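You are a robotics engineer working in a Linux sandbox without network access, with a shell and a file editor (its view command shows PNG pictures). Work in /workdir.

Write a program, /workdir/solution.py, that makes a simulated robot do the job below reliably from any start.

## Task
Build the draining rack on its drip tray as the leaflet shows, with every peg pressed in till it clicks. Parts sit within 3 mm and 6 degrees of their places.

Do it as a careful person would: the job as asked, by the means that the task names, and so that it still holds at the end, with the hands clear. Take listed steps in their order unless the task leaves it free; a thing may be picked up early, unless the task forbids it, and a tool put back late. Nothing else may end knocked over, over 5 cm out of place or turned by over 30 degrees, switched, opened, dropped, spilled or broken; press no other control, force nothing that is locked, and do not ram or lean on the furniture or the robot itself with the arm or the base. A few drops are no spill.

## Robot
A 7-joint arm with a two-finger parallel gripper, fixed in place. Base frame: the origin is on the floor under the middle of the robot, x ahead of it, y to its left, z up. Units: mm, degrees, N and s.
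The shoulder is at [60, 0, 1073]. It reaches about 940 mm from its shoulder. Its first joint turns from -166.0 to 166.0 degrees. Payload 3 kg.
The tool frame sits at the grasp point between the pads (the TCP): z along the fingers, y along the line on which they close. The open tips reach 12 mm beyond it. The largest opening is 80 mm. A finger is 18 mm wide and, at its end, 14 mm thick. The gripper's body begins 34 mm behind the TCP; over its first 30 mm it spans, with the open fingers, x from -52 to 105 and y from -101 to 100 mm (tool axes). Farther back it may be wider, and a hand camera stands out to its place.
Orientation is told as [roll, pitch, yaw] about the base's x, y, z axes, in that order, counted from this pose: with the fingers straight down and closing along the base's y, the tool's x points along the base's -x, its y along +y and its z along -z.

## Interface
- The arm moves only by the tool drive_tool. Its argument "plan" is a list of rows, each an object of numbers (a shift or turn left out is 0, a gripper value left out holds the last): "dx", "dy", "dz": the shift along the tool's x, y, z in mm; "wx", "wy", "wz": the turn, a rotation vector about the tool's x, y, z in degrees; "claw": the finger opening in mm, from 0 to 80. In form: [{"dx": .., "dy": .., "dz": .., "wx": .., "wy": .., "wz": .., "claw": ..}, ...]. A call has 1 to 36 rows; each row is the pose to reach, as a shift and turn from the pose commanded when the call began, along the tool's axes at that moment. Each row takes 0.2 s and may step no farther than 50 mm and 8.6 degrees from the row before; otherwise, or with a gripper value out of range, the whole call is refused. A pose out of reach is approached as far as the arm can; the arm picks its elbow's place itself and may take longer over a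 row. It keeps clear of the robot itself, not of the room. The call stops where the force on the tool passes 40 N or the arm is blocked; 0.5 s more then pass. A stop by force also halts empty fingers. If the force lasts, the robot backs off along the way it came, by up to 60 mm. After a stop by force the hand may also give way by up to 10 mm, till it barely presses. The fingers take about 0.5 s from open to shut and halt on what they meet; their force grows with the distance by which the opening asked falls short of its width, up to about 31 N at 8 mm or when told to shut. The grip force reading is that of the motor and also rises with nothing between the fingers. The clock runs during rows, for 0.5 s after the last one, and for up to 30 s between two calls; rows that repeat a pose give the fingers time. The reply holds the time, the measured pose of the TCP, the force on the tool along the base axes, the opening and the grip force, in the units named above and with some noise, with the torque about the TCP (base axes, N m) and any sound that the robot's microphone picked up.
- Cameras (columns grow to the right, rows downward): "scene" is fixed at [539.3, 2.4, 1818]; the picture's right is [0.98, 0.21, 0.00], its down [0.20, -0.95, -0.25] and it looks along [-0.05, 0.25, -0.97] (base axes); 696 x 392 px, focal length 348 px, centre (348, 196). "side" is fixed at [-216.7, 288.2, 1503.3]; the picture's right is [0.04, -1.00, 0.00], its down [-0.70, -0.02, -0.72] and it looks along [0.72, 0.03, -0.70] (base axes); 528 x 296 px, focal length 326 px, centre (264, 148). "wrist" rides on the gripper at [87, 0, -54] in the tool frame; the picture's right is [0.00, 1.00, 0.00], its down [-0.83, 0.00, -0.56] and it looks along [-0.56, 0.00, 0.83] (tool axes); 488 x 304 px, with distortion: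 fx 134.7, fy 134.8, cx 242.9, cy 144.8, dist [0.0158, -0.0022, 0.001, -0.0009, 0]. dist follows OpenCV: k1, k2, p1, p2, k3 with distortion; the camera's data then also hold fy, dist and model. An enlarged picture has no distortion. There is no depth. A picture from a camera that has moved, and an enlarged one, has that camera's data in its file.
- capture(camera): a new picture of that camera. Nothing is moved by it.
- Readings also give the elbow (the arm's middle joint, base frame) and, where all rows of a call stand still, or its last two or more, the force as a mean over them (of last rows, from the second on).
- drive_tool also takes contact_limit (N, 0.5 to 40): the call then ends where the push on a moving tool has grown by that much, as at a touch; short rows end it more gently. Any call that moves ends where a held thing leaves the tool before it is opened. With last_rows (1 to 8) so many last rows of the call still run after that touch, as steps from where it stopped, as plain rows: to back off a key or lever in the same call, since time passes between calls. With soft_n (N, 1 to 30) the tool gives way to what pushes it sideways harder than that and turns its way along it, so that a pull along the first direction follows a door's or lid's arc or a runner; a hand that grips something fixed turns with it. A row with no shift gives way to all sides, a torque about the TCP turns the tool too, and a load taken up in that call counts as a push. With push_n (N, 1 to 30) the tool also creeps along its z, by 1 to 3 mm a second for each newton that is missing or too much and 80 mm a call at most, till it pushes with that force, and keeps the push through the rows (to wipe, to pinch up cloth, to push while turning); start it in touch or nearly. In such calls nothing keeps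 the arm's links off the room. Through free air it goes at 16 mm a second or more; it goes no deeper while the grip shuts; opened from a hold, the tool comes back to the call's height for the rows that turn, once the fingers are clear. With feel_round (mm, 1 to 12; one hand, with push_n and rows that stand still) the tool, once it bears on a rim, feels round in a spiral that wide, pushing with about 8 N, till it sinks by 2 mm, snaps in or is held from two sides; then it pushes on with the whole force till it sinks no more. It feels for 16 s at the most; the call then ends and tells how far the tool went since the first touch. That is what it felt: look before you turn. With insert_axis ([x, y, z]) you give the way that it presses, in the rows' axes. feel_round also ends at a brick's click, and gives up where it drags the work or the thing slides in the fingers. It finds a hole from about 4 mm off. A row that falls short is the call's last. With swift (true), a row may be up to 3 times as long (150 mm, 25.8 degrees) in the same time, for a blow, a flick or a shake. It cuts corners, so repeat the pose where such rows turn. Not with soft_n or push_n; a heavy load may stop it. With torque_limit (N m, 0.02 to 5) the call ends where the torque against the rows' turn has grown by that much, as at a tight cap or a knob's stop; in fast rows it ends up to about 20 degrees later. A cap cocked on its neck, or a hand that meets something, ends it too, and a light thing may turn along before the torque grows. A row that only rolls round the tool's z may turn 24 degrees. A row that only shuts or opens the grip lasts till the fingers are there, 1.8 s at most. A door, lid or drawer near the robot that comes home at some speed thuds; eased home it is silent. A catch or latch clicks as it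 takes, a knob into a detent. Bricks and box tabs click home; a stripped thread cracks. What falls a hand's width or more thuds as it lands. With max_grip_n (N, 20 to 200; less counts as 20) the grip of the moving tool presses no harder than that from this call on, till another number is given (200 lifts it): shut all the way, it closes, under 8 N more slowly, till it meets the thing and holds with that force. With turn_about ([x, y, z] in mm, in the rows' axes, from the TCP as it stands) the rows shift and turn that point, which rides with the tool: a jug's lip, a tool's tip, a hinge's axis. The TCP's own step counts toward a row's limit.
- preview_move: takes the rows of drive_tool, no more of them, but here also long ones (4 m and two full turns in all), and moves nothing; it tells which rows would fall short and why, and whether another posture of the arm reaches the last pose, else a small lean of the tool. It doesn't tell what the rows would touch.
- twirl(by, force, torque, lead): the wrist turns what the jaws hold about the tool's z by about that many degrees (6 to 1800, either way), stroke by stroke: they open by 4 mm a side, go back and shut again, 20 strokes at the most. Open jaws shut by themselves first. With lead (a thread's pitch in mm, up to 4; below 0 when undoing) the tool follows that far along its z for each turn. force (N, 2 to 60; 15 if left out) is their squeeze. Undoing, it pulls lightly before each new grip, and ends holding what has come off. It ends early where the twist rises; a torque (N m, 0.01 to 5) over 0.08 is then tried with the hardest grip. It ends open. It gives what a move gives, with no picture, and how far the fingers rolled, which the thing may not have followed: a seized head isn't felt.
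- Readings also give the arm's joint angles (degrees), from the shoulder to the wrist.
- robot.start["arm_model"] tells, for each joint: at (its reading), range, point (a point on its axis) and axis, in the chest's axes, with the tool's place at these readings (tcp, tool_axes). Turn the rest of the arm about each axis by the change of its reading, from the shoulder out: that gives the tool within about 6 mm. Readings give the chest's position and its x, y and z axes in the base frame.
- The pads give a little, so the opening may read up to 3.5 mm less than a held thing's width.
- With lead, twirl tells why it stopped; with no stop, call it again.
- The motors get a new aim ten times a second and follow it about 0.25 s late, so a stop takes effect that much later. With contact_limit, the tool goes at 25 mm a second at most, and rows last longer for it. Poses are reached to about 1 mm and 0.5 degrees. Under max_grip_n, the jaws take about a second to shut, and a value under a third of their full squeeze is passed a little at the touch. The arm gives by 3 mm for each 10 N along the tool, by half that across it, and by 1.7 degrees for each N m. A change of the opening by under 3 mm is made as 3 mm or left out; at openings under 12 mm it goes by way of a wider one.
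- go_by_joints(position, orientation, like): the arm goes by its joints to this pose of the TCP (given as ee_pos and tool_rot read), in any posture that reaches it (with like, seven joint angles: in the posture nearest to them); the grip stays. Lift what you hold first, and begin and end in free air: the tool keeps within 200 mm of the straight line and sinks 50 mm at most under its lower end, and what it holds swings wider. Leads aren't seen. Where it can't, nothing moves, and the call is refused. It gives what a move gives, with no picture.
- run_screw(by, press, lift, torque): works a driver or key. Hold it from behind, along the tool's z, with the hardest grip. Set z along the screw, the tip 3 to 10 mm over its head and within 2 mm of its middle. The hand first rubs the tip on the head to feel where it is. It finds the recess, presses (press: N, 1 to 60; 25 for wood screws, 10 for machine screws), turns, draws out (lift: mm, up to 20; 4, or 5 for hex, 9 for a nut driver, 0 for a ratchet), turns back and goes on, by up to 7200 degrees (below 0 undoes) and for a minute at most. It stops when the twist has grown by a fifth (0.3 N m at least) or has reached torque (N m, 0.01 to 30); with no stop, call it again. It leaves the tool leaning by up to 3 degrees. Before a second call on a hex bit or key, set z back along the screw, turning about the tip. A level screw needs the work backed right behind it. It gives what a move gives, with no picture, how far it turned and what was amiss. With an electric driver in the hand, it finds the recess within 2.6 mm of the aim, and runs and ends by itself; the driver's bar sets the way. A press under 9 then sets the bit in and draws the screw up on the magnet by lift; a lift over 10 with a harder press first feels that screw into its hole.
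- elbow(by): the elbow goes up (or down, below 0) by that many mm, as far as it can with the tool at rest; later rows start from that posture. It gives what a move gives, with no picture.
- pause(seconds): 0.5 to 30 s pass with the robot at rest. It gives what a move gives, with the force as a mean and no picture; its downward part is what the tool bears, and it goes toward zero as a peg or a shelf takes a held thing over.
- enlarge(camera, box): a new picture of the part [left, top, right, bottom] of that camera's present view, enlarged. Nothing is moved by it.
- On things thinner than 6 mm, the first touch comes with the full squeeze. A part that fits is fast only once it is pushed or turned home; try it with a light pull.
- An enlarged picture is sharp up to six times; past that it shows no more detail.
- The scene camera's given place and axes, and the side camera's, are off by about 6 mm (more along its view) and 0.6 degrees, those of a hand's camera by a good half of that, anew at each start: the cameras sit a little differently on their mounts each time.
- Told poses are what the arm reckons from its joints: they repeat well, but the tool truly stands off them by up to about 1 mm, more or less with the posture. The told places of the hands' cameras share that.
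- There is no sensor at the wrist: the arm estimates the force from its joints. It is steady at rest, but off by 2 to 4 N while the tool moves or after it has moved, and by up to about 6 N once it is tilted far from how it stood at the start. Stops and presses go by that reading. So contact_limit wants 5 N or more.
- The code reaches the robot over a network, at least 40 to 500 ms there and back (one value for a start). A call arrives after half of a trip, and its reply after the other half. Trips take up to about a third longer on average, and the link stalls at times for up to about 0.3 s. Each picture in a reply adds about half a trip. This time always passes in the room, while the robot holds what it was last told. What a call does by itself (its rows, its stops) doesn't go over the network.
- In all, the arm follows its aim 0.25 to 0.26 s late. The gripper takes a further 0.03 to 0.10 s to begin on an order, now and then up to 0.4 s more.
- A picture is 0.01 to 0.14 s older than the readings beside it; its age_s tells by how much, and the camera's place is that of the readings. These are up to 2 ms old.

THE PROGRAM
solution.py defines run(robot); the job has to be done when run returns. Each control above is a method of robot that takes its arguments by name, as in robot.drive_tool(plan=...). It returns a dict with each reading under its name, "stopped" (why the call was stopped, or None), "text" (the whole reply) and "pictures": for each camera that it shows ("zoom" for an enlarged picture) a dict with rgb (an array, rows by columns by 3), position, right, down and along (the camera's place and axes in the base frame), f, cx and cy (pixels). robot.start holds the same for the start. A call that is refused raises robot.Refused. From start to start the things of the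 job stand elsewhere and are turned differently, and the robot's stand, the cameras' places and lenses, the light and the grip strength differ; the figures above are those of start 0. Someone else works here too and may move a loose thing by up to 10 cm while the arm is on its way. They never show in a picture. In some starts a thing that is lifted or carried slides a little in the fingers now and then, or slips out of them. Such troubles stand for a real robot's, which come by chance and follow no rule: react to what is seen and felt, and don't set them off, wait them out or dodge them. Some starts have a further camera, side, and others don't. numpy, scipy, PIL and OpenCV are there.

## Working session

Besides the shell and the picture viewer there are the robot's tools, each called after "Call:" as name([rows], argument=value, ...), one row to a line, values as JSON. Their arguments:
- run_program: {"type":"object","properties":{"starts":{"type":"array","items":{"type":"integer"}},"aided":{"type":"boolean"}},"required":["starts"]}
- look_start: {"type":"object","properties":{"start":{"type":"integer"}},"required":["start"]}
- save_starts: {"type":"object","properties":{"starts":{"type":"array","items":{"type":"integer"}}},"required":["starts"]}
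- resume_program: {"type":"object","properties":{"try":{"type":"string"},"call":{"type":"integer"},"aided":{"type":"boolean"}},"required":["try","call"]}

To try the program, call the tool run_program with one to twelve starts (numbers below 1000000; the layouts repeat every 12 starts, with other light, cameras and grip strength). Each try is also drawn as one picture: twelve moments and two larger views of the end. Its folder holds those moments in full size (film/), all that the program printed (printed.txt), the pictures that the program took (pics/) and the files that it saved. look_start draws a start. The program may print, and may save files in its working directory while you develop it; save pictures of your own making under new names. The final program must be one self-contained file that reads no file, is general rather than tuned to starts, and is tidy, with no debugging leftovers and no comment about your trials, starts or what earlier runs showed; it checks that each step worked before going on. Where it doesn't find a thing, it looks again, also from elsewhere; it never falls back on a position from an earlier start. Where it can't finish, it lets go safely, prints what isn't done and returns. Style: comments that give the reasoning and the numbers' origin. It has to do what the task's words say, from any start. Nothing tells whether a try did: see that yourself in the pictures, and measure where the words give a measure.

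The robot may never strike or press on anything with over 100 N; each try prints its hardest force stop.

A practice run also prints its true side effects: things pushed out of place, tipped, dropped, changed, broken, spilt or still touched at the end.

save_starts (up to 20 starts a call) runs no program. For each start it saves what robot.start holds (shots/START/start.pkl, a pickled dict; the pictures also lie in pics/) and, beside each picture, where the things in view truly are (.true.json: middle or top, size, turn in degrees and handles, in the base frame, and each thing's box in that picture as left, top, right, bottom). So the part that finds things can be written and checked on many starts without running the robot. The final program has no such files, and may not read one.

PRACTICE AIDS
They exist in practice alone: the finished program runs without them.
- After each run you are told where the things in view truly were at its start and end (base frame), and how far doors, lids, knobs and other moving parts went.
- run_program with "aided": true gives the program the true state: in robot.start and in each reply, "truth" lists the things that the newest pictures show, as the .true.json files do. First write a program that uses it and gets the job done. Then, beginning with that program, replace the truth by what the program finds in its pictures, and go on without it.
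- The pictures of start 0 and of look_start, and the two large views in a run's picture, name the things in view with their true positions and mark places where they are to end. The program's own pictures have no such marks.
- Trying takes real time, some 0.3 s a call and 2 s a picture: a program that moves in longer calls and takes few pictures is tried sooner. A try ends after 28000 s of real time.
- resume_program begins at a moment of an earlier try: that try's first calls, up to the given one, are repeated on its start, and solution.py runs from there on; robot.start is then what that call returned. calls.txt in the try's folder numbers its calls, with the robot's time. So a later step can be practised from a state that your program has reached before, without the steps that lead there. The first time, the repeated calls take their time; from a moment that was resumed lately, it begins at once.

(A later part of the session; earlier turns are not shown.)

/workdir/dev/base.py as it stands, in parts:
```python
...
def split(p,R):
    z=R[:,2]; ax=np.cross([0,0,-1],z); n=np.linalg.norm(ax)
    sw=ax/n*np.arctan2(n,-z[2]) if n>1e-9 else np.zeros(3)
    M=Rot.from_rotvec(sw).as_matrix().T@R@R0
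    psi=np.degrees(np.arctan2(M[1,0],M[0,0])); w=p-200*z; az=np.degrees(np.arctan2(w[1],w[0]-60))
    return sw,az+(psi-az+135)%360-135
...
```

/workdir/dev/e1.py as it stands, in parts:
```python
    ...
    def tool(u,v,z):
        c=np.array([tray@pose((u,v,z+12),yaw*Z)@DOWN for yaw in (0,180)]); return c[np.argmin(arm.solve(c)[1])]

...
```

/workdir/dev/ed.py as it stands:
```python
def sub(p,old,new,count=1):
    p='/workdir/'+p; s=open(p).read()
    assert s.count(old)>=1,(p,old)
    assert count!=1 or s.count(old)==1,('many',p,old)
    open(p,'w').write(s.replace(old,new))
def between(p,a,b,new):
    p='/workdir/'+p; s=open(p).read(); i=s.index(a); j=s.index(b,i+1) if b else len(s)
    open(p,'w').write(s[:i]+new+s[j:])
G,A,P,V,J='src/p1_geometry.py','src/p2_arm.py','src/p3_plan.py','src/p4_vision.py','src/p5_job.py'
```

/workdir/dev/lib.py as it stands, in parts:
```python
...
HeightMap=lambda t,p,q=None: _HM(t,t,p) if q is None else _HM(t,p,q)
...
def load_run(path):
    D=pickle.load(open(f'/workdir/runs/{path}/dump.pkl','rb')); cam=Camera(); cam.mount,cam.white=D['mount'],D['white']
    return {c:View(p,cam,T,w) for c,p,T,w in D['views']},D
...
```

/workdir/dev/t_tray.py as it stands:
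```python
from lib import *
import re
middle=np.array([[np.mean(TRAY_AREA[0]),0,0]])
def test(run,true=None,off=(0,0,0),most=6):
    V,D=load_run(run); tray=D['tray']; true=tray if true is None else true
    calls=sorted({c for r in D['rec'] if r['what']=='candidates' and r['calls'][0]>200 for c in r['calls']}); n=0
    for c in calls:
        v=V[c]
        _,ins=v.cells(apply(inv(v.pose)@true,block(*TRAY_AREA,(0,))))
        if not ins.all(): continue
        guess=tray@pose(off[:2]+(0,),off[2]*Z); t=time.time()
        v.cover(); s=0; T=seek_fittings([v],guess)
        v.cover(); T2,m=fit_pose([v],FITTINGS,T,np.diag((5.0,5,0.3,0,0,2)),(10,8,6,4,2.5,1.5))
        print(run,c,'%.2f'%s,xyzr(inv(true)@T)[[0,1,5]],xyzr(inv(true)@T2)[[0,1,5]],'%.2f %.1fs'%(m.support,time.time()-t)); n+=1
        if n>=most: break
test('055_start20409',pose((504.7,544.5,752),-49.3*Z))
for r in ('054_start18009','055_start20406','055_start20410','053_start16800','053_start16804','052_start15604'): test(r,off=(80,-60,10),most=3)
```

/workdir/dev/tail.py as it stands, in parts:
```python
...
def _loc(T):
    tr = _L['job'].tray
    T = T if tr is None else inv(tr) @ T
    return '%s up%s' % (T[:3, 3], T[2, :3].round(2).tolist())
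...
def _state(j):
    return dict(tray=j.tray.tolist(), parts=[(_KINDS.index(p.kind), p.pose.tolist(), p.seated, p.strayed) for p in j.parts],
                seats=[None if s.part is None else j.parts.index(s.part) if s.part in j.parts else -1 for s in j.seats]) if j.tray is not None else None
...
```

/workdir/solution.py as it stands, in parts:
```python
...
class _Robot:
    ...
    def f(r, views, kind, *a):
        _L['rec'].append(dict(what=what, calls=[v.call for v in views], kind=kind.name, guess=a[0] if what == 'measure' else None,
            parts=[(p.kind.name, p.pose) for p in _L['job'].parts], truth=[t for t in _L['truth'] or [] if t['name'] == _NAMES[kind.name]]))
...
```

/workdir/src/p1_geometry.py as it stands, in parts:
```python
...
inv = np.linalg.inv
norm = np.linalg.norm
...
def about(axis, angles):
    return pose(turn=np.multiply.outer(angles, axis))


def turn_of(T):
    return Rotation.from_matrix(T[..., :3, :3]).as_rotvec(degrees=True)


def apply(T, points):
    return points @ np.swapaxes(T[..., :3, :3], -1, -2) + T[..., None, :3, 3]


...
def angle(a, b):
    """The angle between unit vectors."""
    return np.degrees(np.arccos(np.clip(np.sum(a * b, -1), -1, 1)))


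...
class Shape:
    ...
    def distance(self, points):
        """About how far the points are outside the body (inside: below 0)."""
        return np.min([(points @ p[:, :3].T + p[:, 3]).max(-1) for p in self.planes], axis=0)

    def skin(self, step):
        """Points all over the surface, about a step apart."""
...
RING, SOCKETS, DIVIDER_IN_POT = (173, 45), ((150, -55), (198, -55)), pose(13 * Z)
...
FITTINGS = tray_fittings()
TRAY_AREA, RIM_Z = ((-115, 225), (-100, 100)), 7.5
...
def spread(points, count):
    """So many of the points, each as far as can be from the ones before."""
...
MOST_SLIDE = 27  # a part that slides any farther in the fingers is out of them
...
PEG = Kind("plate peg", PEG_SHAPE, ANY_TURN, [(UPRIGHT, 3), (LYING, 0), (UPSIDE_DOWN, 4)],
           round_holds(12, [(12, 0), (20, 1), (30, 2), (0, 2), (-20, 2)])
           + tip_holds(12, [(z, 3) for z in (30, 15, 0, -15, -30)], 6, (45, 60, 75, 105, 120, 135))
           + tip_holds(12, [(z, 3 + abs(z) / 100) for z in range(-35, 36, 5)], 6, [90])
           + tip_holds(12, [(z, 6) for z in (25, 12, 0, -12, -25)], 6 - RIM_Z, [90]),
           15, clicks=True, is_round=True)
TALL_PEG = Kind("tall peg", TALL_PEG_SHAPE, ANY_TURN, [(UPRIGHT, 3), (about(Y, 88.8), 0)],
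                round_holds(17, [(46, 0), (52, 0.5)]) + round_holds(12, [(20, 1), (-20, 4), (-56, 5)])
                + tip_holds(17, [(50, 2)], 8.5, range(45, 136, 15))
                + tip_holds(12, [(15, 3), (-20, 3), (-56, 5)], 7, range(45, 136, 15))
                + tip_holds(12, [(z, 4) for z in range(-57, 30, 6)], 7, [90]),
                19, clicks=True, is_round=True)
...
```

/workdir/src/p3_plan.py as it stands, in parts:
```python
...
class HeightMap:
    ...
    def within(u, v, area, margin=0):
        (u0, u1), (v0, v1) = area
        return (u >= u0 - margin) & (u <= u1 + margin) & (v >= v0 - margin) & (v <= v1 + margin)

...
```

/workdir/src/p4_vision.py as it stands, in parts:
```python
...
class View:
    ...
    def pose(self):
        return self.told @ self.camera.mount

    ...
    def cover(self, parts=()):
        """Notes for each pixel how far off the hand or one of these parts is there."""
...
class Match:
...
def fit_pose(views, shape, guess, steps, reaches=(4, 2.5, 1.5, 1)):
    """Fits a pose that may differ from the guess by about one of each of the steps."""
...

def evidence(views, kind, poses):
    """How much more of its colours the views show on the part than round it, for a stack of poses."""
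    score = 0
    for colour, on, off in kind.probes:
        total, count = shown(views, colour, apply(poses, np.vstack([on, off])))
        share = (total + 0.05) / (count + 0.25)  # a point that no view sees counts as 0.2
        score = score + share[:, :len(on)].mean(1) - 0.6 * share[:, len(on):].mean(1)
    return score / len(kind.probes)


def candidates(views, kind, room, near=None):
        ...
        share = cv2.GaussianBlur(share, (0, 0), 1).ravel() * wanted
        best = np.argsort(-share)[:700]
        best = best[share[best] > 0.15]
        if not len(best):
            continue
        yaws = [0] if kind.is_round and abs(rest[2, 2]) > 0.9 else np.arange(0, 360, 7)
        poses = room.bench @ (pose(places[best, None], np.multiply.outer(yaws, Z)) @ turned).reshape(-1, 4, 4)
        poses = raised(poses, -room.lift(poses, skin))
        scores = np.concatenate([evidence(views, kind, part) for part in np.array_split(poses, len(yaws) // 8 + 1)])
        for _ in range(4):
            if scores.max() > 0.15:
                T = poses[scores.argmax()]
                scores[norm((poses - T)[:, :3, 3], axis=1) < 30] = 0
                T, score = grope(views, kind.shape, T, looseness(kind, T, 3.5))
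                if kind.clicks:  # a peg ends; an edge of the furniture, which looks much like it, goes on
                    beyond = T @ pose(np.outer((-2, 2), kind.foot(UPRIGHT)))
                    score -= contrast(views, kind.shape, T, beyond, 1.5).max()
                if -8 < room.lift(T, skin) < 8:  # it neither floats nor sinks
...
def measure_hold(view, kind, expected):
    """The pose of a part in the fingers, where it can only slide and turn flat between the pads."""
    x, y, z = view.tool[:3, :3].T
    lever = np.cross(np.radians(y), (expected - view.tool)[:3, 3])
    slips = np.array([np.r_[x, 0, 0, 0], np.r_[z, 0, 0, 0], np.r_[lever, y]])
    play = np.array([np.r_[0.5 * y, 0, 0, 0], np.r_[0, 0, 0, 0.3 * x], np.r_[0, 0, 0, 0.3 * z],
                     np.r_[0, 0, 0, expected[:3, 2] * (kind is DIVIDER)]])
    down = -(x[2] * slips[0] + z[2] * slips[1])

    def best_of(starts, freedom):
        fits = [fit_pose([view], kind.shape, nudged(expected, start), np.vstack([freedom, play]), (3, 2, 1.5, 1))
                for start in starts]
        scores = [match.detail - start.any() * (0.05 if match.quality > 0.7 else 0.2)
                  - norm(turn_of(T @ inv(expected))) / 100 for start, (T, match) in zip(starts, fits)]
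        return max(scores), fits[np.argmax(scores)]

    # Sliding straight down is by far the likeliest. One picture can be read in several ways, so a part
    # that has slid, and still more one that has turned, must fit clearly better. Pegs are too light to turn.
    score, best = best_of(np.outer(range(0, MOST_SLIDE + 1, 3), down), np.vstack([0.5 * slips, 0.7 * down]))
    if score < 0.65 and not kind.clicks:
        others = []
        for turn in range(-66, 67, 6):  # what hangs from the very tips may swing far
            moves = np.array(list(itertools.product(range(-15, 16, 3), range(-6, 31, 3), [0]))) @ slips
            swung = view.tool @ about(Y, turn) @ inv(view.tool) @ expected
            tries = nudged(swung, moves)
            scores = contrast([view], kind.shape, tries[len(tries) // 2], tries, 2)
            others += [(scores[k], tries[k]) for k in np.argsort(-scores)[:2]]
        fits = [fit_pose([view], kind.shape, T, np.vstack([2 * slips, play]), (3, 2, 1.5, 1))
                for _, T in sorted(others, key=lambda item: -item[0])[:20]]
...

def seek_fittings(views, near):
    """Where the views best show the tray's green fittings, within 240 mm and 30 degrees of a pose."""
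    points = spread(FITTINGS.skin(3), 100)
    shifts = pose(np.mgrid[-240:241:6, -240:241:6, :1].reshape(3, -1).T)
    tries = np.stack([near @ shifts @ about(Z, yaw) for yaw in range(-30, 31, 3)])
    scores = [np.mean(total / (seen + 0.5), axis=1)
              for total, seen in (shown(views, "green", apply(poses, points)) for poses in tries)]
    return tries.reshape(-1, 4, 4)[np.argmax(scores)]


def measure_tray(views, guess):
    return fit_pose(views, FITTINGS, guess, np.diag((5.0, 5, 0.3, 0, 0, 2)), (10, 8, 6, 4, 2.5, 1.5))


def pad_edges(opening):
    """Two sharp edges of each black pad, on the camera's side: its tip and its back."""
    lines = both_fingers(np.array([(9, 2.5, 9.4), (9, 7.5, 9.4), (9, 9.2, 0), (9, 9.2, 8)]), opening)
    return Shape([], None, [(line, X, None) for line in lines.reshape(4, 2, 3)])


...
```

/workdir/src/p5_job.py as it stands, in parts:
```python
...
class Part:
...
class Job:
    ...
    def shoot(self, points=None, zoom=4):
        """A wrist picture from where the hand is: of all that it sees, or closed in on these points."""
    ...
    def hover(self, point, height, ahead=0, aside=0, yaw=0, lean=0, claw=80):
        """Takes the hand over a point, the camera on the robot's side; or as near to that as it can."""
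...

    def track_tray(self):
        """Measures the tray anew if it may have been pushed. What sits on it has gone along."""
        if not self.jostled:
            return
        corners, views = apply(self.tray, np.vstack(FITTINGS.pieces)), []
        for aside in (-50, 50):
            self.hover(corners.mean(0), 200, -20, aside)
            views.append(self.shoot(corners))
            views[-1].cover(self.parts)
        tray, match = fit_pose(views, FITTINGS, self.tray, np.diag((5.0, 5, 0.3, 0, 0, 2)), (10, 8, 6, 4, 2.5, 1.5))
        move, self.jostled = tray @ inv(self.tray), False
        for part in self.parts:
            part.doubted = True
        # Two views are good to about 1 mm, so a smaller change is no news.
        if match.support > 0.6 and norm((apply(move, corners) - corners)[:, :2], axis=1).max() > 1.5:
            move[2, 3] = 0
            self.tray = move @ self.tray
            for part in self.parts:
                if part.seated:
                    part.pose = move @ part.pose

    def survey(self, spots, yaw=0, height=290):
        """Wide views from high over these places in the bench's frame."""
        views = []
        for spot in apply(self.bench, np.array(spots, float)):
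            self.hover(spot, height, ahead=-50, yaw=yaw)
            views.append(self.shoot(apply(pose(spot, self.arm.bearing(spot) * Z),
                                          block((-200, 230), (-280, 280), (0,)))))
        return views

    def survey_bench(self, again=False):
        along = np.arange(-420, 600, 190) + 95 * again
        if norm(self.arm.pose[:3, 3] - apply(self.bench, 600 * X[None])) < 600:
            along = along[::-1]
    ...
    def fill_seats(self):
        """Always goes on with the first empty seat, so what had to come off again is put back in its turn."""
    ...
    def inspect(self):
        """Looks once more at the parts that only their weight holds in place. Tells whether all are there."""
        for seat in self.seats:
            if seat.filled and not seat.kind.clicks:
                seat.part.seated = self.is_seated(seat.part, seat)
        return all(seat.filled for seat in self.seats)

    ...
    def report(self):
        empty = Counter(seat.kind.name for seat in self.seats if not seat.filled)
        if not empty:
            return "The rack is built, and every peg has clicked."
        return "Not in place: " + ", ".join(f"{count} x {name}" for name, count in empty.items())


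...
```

```bash
cd /workdir/dev; python3 - <<'E'
from ed import *
between(V,'def seek_fittings(','def measure_tray(','''def seek_fittings(views, near):
    """Where the views best show the tray's green fittings, within 240 mm and 30 degrees of a pose."""
    on, off = FITTINGS.skin(3), np.mgrid[slice(*TRAY_AREA[0], 4), slice(*TRAY_AREA[1], 4), :1].reshape(3, -1).T
    on = on[(on[:, 2] > 8) & (norm(on[:, :2] - RING, axis=1) > 29)]  # the ring is hollow
    probes = [("green", spread(on, 60), spread(off[abs(FITTINGS.distance(off) - 12) < 3], 40))]
    shifts = near @ pose(np.mgrid[-240:241:5, -240:241:5, :1].reshape(3, -1).T)
    tries = shifts @ about(Z, np.arange(-30, 31, 2))[:, None]
    return tries.reshape(-1, 4, 4)[np.argmax([evidence(views, probes, poses) for poses in tries])]


''')
sub(V,'def evidence(views, kind, poses):','def evidence(views, probes, poses):')
sub(V,'for colour, on, off in kind.probes:','for colour, on, off in probes:')
sub(V,'return score / len(kind.probes)','return score / len(probes)')
sub(V,'''        scores = np.concatenate([evidence(views, kind, part) for part in np.array_split(poses, len(yaws) // 8 + 1)])
''','''        scores = np.concatenate([evidence(views, kind.probes, chunk)
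                                 for chunk in np.array_split(poses, len(yaws) // 8 + 1)])
''')
E
python3 t_tray.py
```

```text
055_start20409 248 0.00 [-2.66 -5.91  0.23] [-1.81  0.15 -0.05] 0.69 2.4s
055_start20409 250 0.00 [ 1.59  4.43 -1.77] [-1.55  1.75 -0.38] 0.71 2.3s
055_start20409 261 0.00 [-3.39  4.07 -1.77] [-1.65  0.34 -0.26] 0.76 2.3s
055_start20409 273 0.00 [-3.39  4.07 -1.77] [-1.75  1.1  -0.33] 0.69 2.3s
055_start20409 277 0.00 [-3.39  4.07 -1.77] [-1.48  3.1  -0.64] 0.77 2.4s
055_start20409 279 0.00 [ 1.59  4.43 -1.77] [-1.84  1.63 -0.28] 0.80 2.3s
054_start18009 498 0.00 [287.96 -58.87  -8.  ] [290.4  -58.99  -7.98] 0.40 2.3s
054_start18009 500 0.00 [  0.64 -13.07   4.  ] [-1.13 -8.9   2.59] 0.49 2.4s
055_start20406 474 0.00 [-1.09 -3.22 -0.  ] [-0.26  0.41 -0.02] 0.73 2.4s
055_start20410 540 0.00 [ 86.96 -13.08  22.  ] [ 84.43 -12.8   22.25] 0.29 2.4s
053_start16800 243 0.00 [293.77  23.39   8.  ] [291.91  22.87   6.62] 0.43 2.4s
053_start16800 432 0.00 [293.77  23.39   6.  ] [291.22  22.13   5.68] 0.39 2.4s
053_start16800 619 0.00 [289.7  -68.72  36.  ] [291.8  -65.6   35.98] 0.36 2.3s
053_start16804 226 0.00 [288.84  22.52  20.  ] [288.96  24.74  19.97] 0.36 2.3s
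053_start16804 228 0.00 [293.77  23.39  22.  ] [294.37  27.44  21.47] 0.32 2.4s
053_start16804 305 0.00 [296.09  39.03  12.  ] [294.82  36.91  11.52] 0.36 2.4s
052_start15604 549 0.00 [-1.96  1.71  0.  ] [0.03 0.42 0.11] 0.57 2.3s
052_start15604 551 0.00 [-1.96  1.71  0.  ] [ 0.81 -0.02  0.14] 0.58 2.3s
052_start15604 576 0.00 [-1.09 -3.22  2.  ] [-0.11  0.48  0.06] 0.65 2.3s
```

```bash
cd /workdir/dev; python3 - <<'E'
from ed import *
between(V,'def seek_fittings(','def measure_tray(','''def seek_tray(views, near):
    """Where the views best show the tray, whatever is built on it, within 200 mm and 30 degrees of a pose."""
    green, plane = FITTINGS.skin(3), np.mgrid[-130:240:4, -115:115:4, :1].reshape(3, -1).T
    green = green[(green[:, 2] > 8) & (norm(green[:, :2] - RING, axis=1) > 29)]  # the ring is hollow
    inside, gaps = HeightMap.within(*plane.T[:2], TRAY_AREA, 4), FITTINGS.distance(plane)
    floor = spread(plane[inside & (abs(gaps - 12) < 3)], 60)
    probes = [("green", spread(green, 60), floor), ("grey", floor, spread(plane[~inside], 40))]
    tries = near @ pose(np.mgrid[-200:201:5, -200:201:5, :1].reshape(3, -1).T) @ about(Z, range(-30, 31, 3))[:, None]
    return tries.reshape(-1, 4, 4)[np.argmax([evidence(views, probes, poses) for poses in tries])]


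''')
E
sed -i 's/seek_fittings/seek_tray/' t_tray.py; python3 t_tray.py
```

```text
055_start20409 248 0.00 [ 1.59  4.43 -1.77] [-1.37  1.43 -0.49] 0.69 2.3s
055_start20409 250 0.00 [ 1.22  9.42 -1.77] [-1.5   2.09 -0.47] 0.70 2.4s
055_start20409 261 0.00 [-3.39  4.07 -1.77] [-1.65  0.34 -0.26] 0.76 2.4s
055_start20409 273 0.00 [-3.39  4.07 -1.77] [-1.75  1.1  -0.33] 0.69 2.5s
055_start20409 277 0.00 [-3.39  4.07 -1.77] [-1.48  3.1  -0.64] 0.77 2.5s
055_start20409 279 0.00 [ 1.59  4.43 -1.77] [-1.84  1.63 -0.28] 0.80 2.5s
054_start18009 498 0.00 [ 2.1  7.5 -2. ] [ 1.88  7.25 -2.34] 0.50 2.5s
054_start18009 500 0.00 [ 7.02  8.37 -2.  ] [ 0.58  1.56 -0.65] 0.68 2.3s
055_start20406 474 0.00 [-1.96  1.71 -2.  ] [-0.25  0.5  -0.05] 0.74 2.3s
055_start20410 540 0.00 [ 2.1  7.5 -2. ] [-0.13  0.58 -0.08] 0.72 2.4s
053_start16800 243 0.00 [ 2.1  7.5 -2. ] [ 0.69  3.3  -1.19] 0.65 2.5s
053_start16800 432 0.00 [ 2.96  2.57 -2.  ] [ 0.09 -0.19 -0.08] 0.70 2.5s
053_start16800 619 0.00 [-1.09 -3.22  1.  ] [-0.31 -1.03  0.35] 0.71 2.5s
053_start16804 226 0.00 [ 2.96  2.57 -2.  ] [ 0.49  0.5  -0.05] 0.69 2.4s
053_start16804 228 0.00 [ 2.96  2.57 -2.  ] [-0.17  0.52 -0.2 ] 0.71 2.4s
053_start16804 305 0.00 [ 2.96  2.57 -2.  ] [-0.23  0.7  -0.16] 0.67 2.4s
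052_start15604 549 0.00 [ 2.96  2.57 -2.  ] [ 0.2   0.54 -0.  ] 0.56 2.2s
052_start15604 551 0.00 [ 3.83 -2.35  1.  ] [ 1.29 -0.4   0.32] 0.53 2.3s
052_start15604 576 0.00 [-1.96  1.71  1.  ] [-0.12  0.82 -0.04] 0.64 2.3s
```

```bash
cd /workdir/dev; python3 - <<'E'
from ed import *
between(V,'def measure_tray(','def pad_edges(','')
between(J,'    def track_tray(self):','    def survey(self,','''    def track_tray(self):
        """Measures the tray anew if it may have been pushed; if it is gone from its place, looks round for it."""
        if not self.jostled:
            return
        if not self.measure_tray(self.tray):
            views = self.survey(apply(inv(self.bench) @ self.tray, np.outer((-50, 160), X)))
            for view in views:
                view.cover()
            self.measure_tray(seek_tray(views, self.tray))
        self.jostled = False
        for part in self.parts:
            part.doubted = True

    def measure_tray(self, guess):
        """Tells whether the tray is seen about there. If it has moved, what sits on it has gone along."""
        corners, views = apply(guess, np.vstack(FITTINGS.pieces)), []
        seated = [part for part in self.parts if part.seated]
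        for aside in (-50, 50):
            self.hover(corners.mean(0), 200, -20, aside)
            views.append(self.shoot(corners))
            views[-1].cover([Part(part.kind, guess @ inv(self.tray) @ part.pose) if part.seated else part
                             for part in self.parts])
        tray, match = fit_pose(views, FITTINGS, guess, np.diag((5.0, 5, 0.3, 0, 0, 2)), (10, 8, 6, 4, 2.5, 1.5))
        move = tray @ inv(self.tray)
        move[2, 3] = 0
        # Two views are good to about 1 mm, so a smaller change is no news.
        if match.support > 0.6 and norm(apply(move, corners) - corners, axis=1).max() > 1.5:
            self.tray = move @ self.tray
            for part in seated:
                part.pose = move @ part.pose
        return match.support > 0.6

''')
sub(J,'''        seated = [part for part in self.parts if part.seated]
        for aside in (-50, 50):''','''        for aside in (-50, 50):''')
sub(J,'''            for part in seated:
                part.pose = move @ part.pose
''','''            for part in self.parts:
                if part.seated:
                    part.pose = move @ part.pose
''')
sub(V,'''    score, best = best_of(np.outer(range(0, MOST_SLIDE + 1, 3), down), np.vstack([0.5 * slips, 0.7 * down]))
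    if score < 0.65 and not kind.clicks:
''','''    slides, leeway = np.outer(range(0, MOST_SLIDE + 1, 3), down), np.vstack([0.5 * slips, 0.7 * down])
    score, best = best_of(slides, leeway)
    if score < 0.65 and kind.clicks:  # but the soft pads don't quite straighten one that they met askew
        skew = np.r_[np.cross(np.radians(x), (expected - view.tool)[:3, 3]), x]
        starts = (slides[:, None] + np.outer((-6, -4, -2, 2, 4, 6), skew)).reshape(-1, 6)
        other_score, other = best_of(starts, np.vstack([leeway, skew]))
        if other_score > max(score + 0.1, 0.6):
            best = other
    elif score < 0.65:
''')
sub(V,'''"""The pose of a part in the fingers, where it can only slide and turn flat between the pads."""''','''"""The pose of a part in the fingers, where it can do little but slide and turn flat between the pads."""''')
E
cat > t_skew.py <<'E'
from lib import *
from multiprocessing import Pool
import re
def one(f):
    run=f.split('/')[-2]; out=[]
    low={int(m[1]) for l in open(f'../runs/{run}/log.txt') for m in [re.match(r'\s*(\d+)\s+\d+\s+hold d .* s(\S+) d(\S+) fits',l)] if m and float(m[3])<.72}
    if not low: return []
    V,D=load_run(run)
    for r in D.get('rec',[]):
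        if r['what']=='hold' and 'peg' in r['kind'] and r['calls'][0] in low and r['truth']:
            v=V[r['calls'][0]]; v.cover(); kind=PEG if r['kind']=='plate peg' else TALL_PEG
            T,m=measure_hold(v,kind,r['guess']); t=min(r['truth'],key=lambda t:norm(T[:3,3]-t['centre']))
            skew=(turn_of(T@inv(r['guess']))@v.tool[:3,0])
            out.append((run,r['calls'][0],r['kind'],'skew %.1f'%skew,'s%.2f d%.2f'%(m.support,m.detail),T[:3,3]-t['centre'],r['guess'][:3,3]-t['centre'],'%.0f/%.0f'%(angle(T[:3,2],Z),t['tilt']),abs(skew)>1))
    return out
fs=[f for f in sorted(glob.glob('../runs/*/dump.pkl')) if f.split('/')[-2]>'022']
with Pool(2) as p: R=sum(p.map(one,fs),[])
print(len(R))
for r in R:
    if r[-1] or '20401' in r[0]: print(*r[:-1])
E
OMP_NUM_THREADS=1 timeout 560 python3 t_skew.py
```

```text
191
052_start15600 567 tall peg skew 1.3 s0.81 d0.79 [ 1.16  0.81 -3.21] [ 0.45  1.19 -0.48] 1/1
053_start16800 1140 tall peg skew 2.1 s0.92 d0.87 [ 1.07  0.43 -1.32] [0.01 1.19 0.55] 1/2
053_start16809 829 tall peg skew -2.2 s0.88 d0.73 [-1.05  0.44 -1.  ] [ 0.34 -0.57 -0.72] 1/2
053_start16811 1280 tall peg skew -1.7 s0.78 d0.69 [-0.22  0.81 -1.56] [0.52 0.44 0.96] 1/0
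055_start20401 396 plate peg skew 0.0 s0.83 d0.64 [ 0.57  0.78 -0.84] [ 0.53  0.7  -0.82] 0/0
055_start20401 552 tall peg skew 4.4 s0.95 d0.95 [ 0.62  1.04 -1.84] [-1.34  4.09 -2.02] 4/4
055_start20401 565 tall peg skew 4.0 s0.96 d0.95 [ 0.62  0.55 -2.01] [-1.11  3.93 -2.19] 4/4
055_start20401 578 tall peg skew 3.7 s0.96 d0.96 [ 0.36  0.36 -1.83] [-1.33  3.36 -0.42] 4/4
055_start20401 591 tall peg skew 3.8 s0.91 d0.81 [-0.86  0.14 -2.22] [-3.14  3.63 -0.62] 4/4
055_start20401 604 tall peg skew 3.6 s0.91 d0.81 [-0.97  0.32 -2.02] [-2.76  2.94 -0.4 ] 4/5
055_start20401 619 tall peg skew 0.0 s0.39 d0.36 [-4.87  2.36 -0.84] [-4.79  2.24 -0.77] 1/6
055_start20401 632 tall peg skew 3.7 s0.85 d0.81 [ 0.8   1.57 -4.6 ] [-1.06  5.07 -0.72] 4/4
055_start20401 645 tall peg skew 3.1 s0.97 d0.97 [ 0.57  0.86 -1.77] [-0.79  3.68 -0.27] 3/3
055_start20401 657 tall peg skew 3.0 s0.97 d0.97 [ 0.14  1.15 -1.63] [-1.02  3.54 -0.2 ] 3/3
055_start20401 664 tall peg skew 2.6 s0.87 d0.73 [-0.83  0.8  -2.54] [ 1.13  3.02 -0.75] 3/4
055_start20401 699 tall peg skew -0.0 s0.74 d0.66 [ 0.33  1.07 -0.43] [ 0.37  1.15 -0.29] 0/1
```

```bash
cd /workdir/dev; python3 - <<'E'
from ed import *
sub(V,"        if other_score > max(score + 0.1, 0.6):","        if other_score > max(score + 0.15, 0.7):")
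E
cat res.py; cat go_on.py; cat build.sh
```

```text
# res.py RUN EXPFILE CALL [DROP] (CALL = number of a BRING line in the log): solution.py that restores the job's state from RUN's dump and runs experiment(job) (for resume_program)
import sys,pickle,glob,re,numpy as np
D=pickle.load(open(f'/workdir/runs/{sys.argv[1]}/dump.pkl','rb'))
n=int(sys.argv[1].split('start')[1])%12
st=pickle.load(open(f'/workdir/shots/{n}/start.pkl','rb'))
L=lambda a:np.asarray(a).round(6).tolist()
src=''.join(open(f).read() for f in sorted(glob.glob('/workdir/src/p[0-9]_*.py')))+open('/workdir/dev/tail.py').read()
call=int(sys.argv[3]); S=D['states'][call]
src+=f"""
_DROP={sys.argv[4] if len(sys.argv)>4 else {}}
_STATE={S!r}
{open(sys.argv[2]).read()}
def _resumed(robot):
    robot.start={{**robot.start,**robot._r.pause(seconds=0.5),'pictures':robot._r.capture(camera='wrist')['pictures']}}
    job=Job(robot); job.tray=np.array(_STATE['tray']); job.camera.mount=np.array({L(D['mount'])}); job.camera.white=np.array({L(D['white'])})
    job.parts=[Part(_KINDS[k],np.array(T),a,b) for k,T,a,b in _STATE['parts']]
    for s,i in zip(job.seats,_STATE['seats']): s.part=None if i is None else job.parts[i] if i>=0 else Part(PEG,None,True)
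    job.arm.bench=job.tray; experiment(job)
_run=_resumed
"""
open('/workdir/solution.py','w').write(src); compile(src,'s','exec')
def experiment(job):
    job.fill_seats(); job.inspect(); print(job.report())
#!/bin/sh
# build.sh [final]
cd /workdir; cat src/p[0-9]_*.py > solution.py; [ "$1" = final ] || cat dev/tail.py >> solution.py; python3 -m py_compile solution.py && wc -l solution.py
```

```bash
cd /workdir/dev; sed -i 's/job.arm.bench=job.tray; experiment/job.bench=job.arm.bench=np.array(_STATE.get("bench",_STATE["tray"])); experiment/' res.py
sed -i "s/return dict(tray=j.tray.tolist(), parts/return dict(bench=j.bench.tolist(), tray=j.tray.tolist(), parts/; s/    tr = _L\['job'\].tray$/    tr = _L['job'].bench/" tail.py
cat > exp_tray.py <<'E'
def experiment(job):
    job.jostled=True; job.parts[0].pose=job.tray@pose((-63,43,63))
    job.fill_seats(); job.inspect(); print(job.report())
E
python3 res.py 055_start20409 exp_tray.py 162
```

```text
(no output)
```

Call:
resume_program(try="055_start20409", call=199, aided=true)

```text
start 20409: the program ran to its end; ended at 867 s after 470 calls; force stops 0; side effects: none; picture: runs/056_start20409/film.png
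truly, at the start (base frame, mm): short bearer middle [395.0, 313.0, 758.0], turned -42.0 degrees; short bearer middle [237.0, 558.0, 758.0], turned 51.0 degrees; peg rail middle [368.0, 552.0, 758.0], turned 45.0 degrees; peg rail middle [329.0, 590.0, 758.0], turned 45.0 degrees; cutlery pot middle [932.0, 62.0, 790.0], turned 120.0 degrees; cutlery divider middle [738.0, -1.0, 799.0], turned -155.0 degrees; plate peg middle [679.0, 85.0, 785.0], turned -45.0 degrees; plate peg middle [718.0, 124.0, 785.0], turned -45.0 degrees; plate peg middle [757.0, 163.0, 785.0], turned -45.0 degrees; plate peg middle [796.0, 202.0, 785.0], turned -45.0 degrees; plate peg middle [714.0, 49.0, 785.0], turned -45.0 degrees; plate peg middle [753.0, 88.0, 785.0], turned -45.0 degrees; plate peg middle [792.0, 127.0, 785.0], turned -45.0 degrees; plate peg middle [831.0, 166.0, 785.0], turned -45.0 degrees; tall glass peg middle [834.0, 240.0, 810.0], turned -45.0 degrees; tall glass peg middle [870.0, 205.0, 810.0], turned -45.0 degrees
truly, at the end (base frame, mm): short bearer middle [564.0, 475.0, 765.0], turned 40.0 degrees; short bearer middle [445.0, 615.0, 765.0], turned 40.0 degrees; peg rail middle [537.0, 573.0, 777.0], turned -50.0 degrees; peg rail middle [473.0, 517.0, 777.0], turned -50.0 degrees; cutlery pot middle [651.0, 443.0, 797.0], turned 171.0 degrees; cutlery divider middle [651.0, 443.0, 810.0], turned -140.0 degrees; plate peg middle [496.0, 621.0, 815.0], turned 103.0 degrees; plate peg middle [550.0, 557.0, 815.0], turned 47.0 degrees; plate peg middle [432.0, 565.0, 815.0], turned -3.0 degrees; plate peg middle [486.0, 501.0, 815.0], turned 70.0 degrees; plate peg middle [523.0, 589.0, 815.0], turned -10.0 degrees; plate peg middle [577.0, 525.0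, 815.0], turned 10.0 degrees; plate peg middle [459.0, 533.0, 815.0], turned 16.0 degrees; plate peg middle [513.0, 469.0, 815.0], turned -48.0 degrees; tall glass peg middle [560.0, 396.0, 817.0], turned -22.0 degrees; tall glass peg middle [591.0, 358.0, 817.0], turned -4.0 degrees
The rack is built, and every peg has clicked.
```

```bash
cd /workdir; dev/build.sh final; cp solution.py bak/final_057.py; awk 'length>120' solution.py; python3 -m pyflakes solution.py 2>&1 | head; dev/build.sh
```

```text
2207 solution.py
python3.13: No module named pyflakes
2357 solution.py
```

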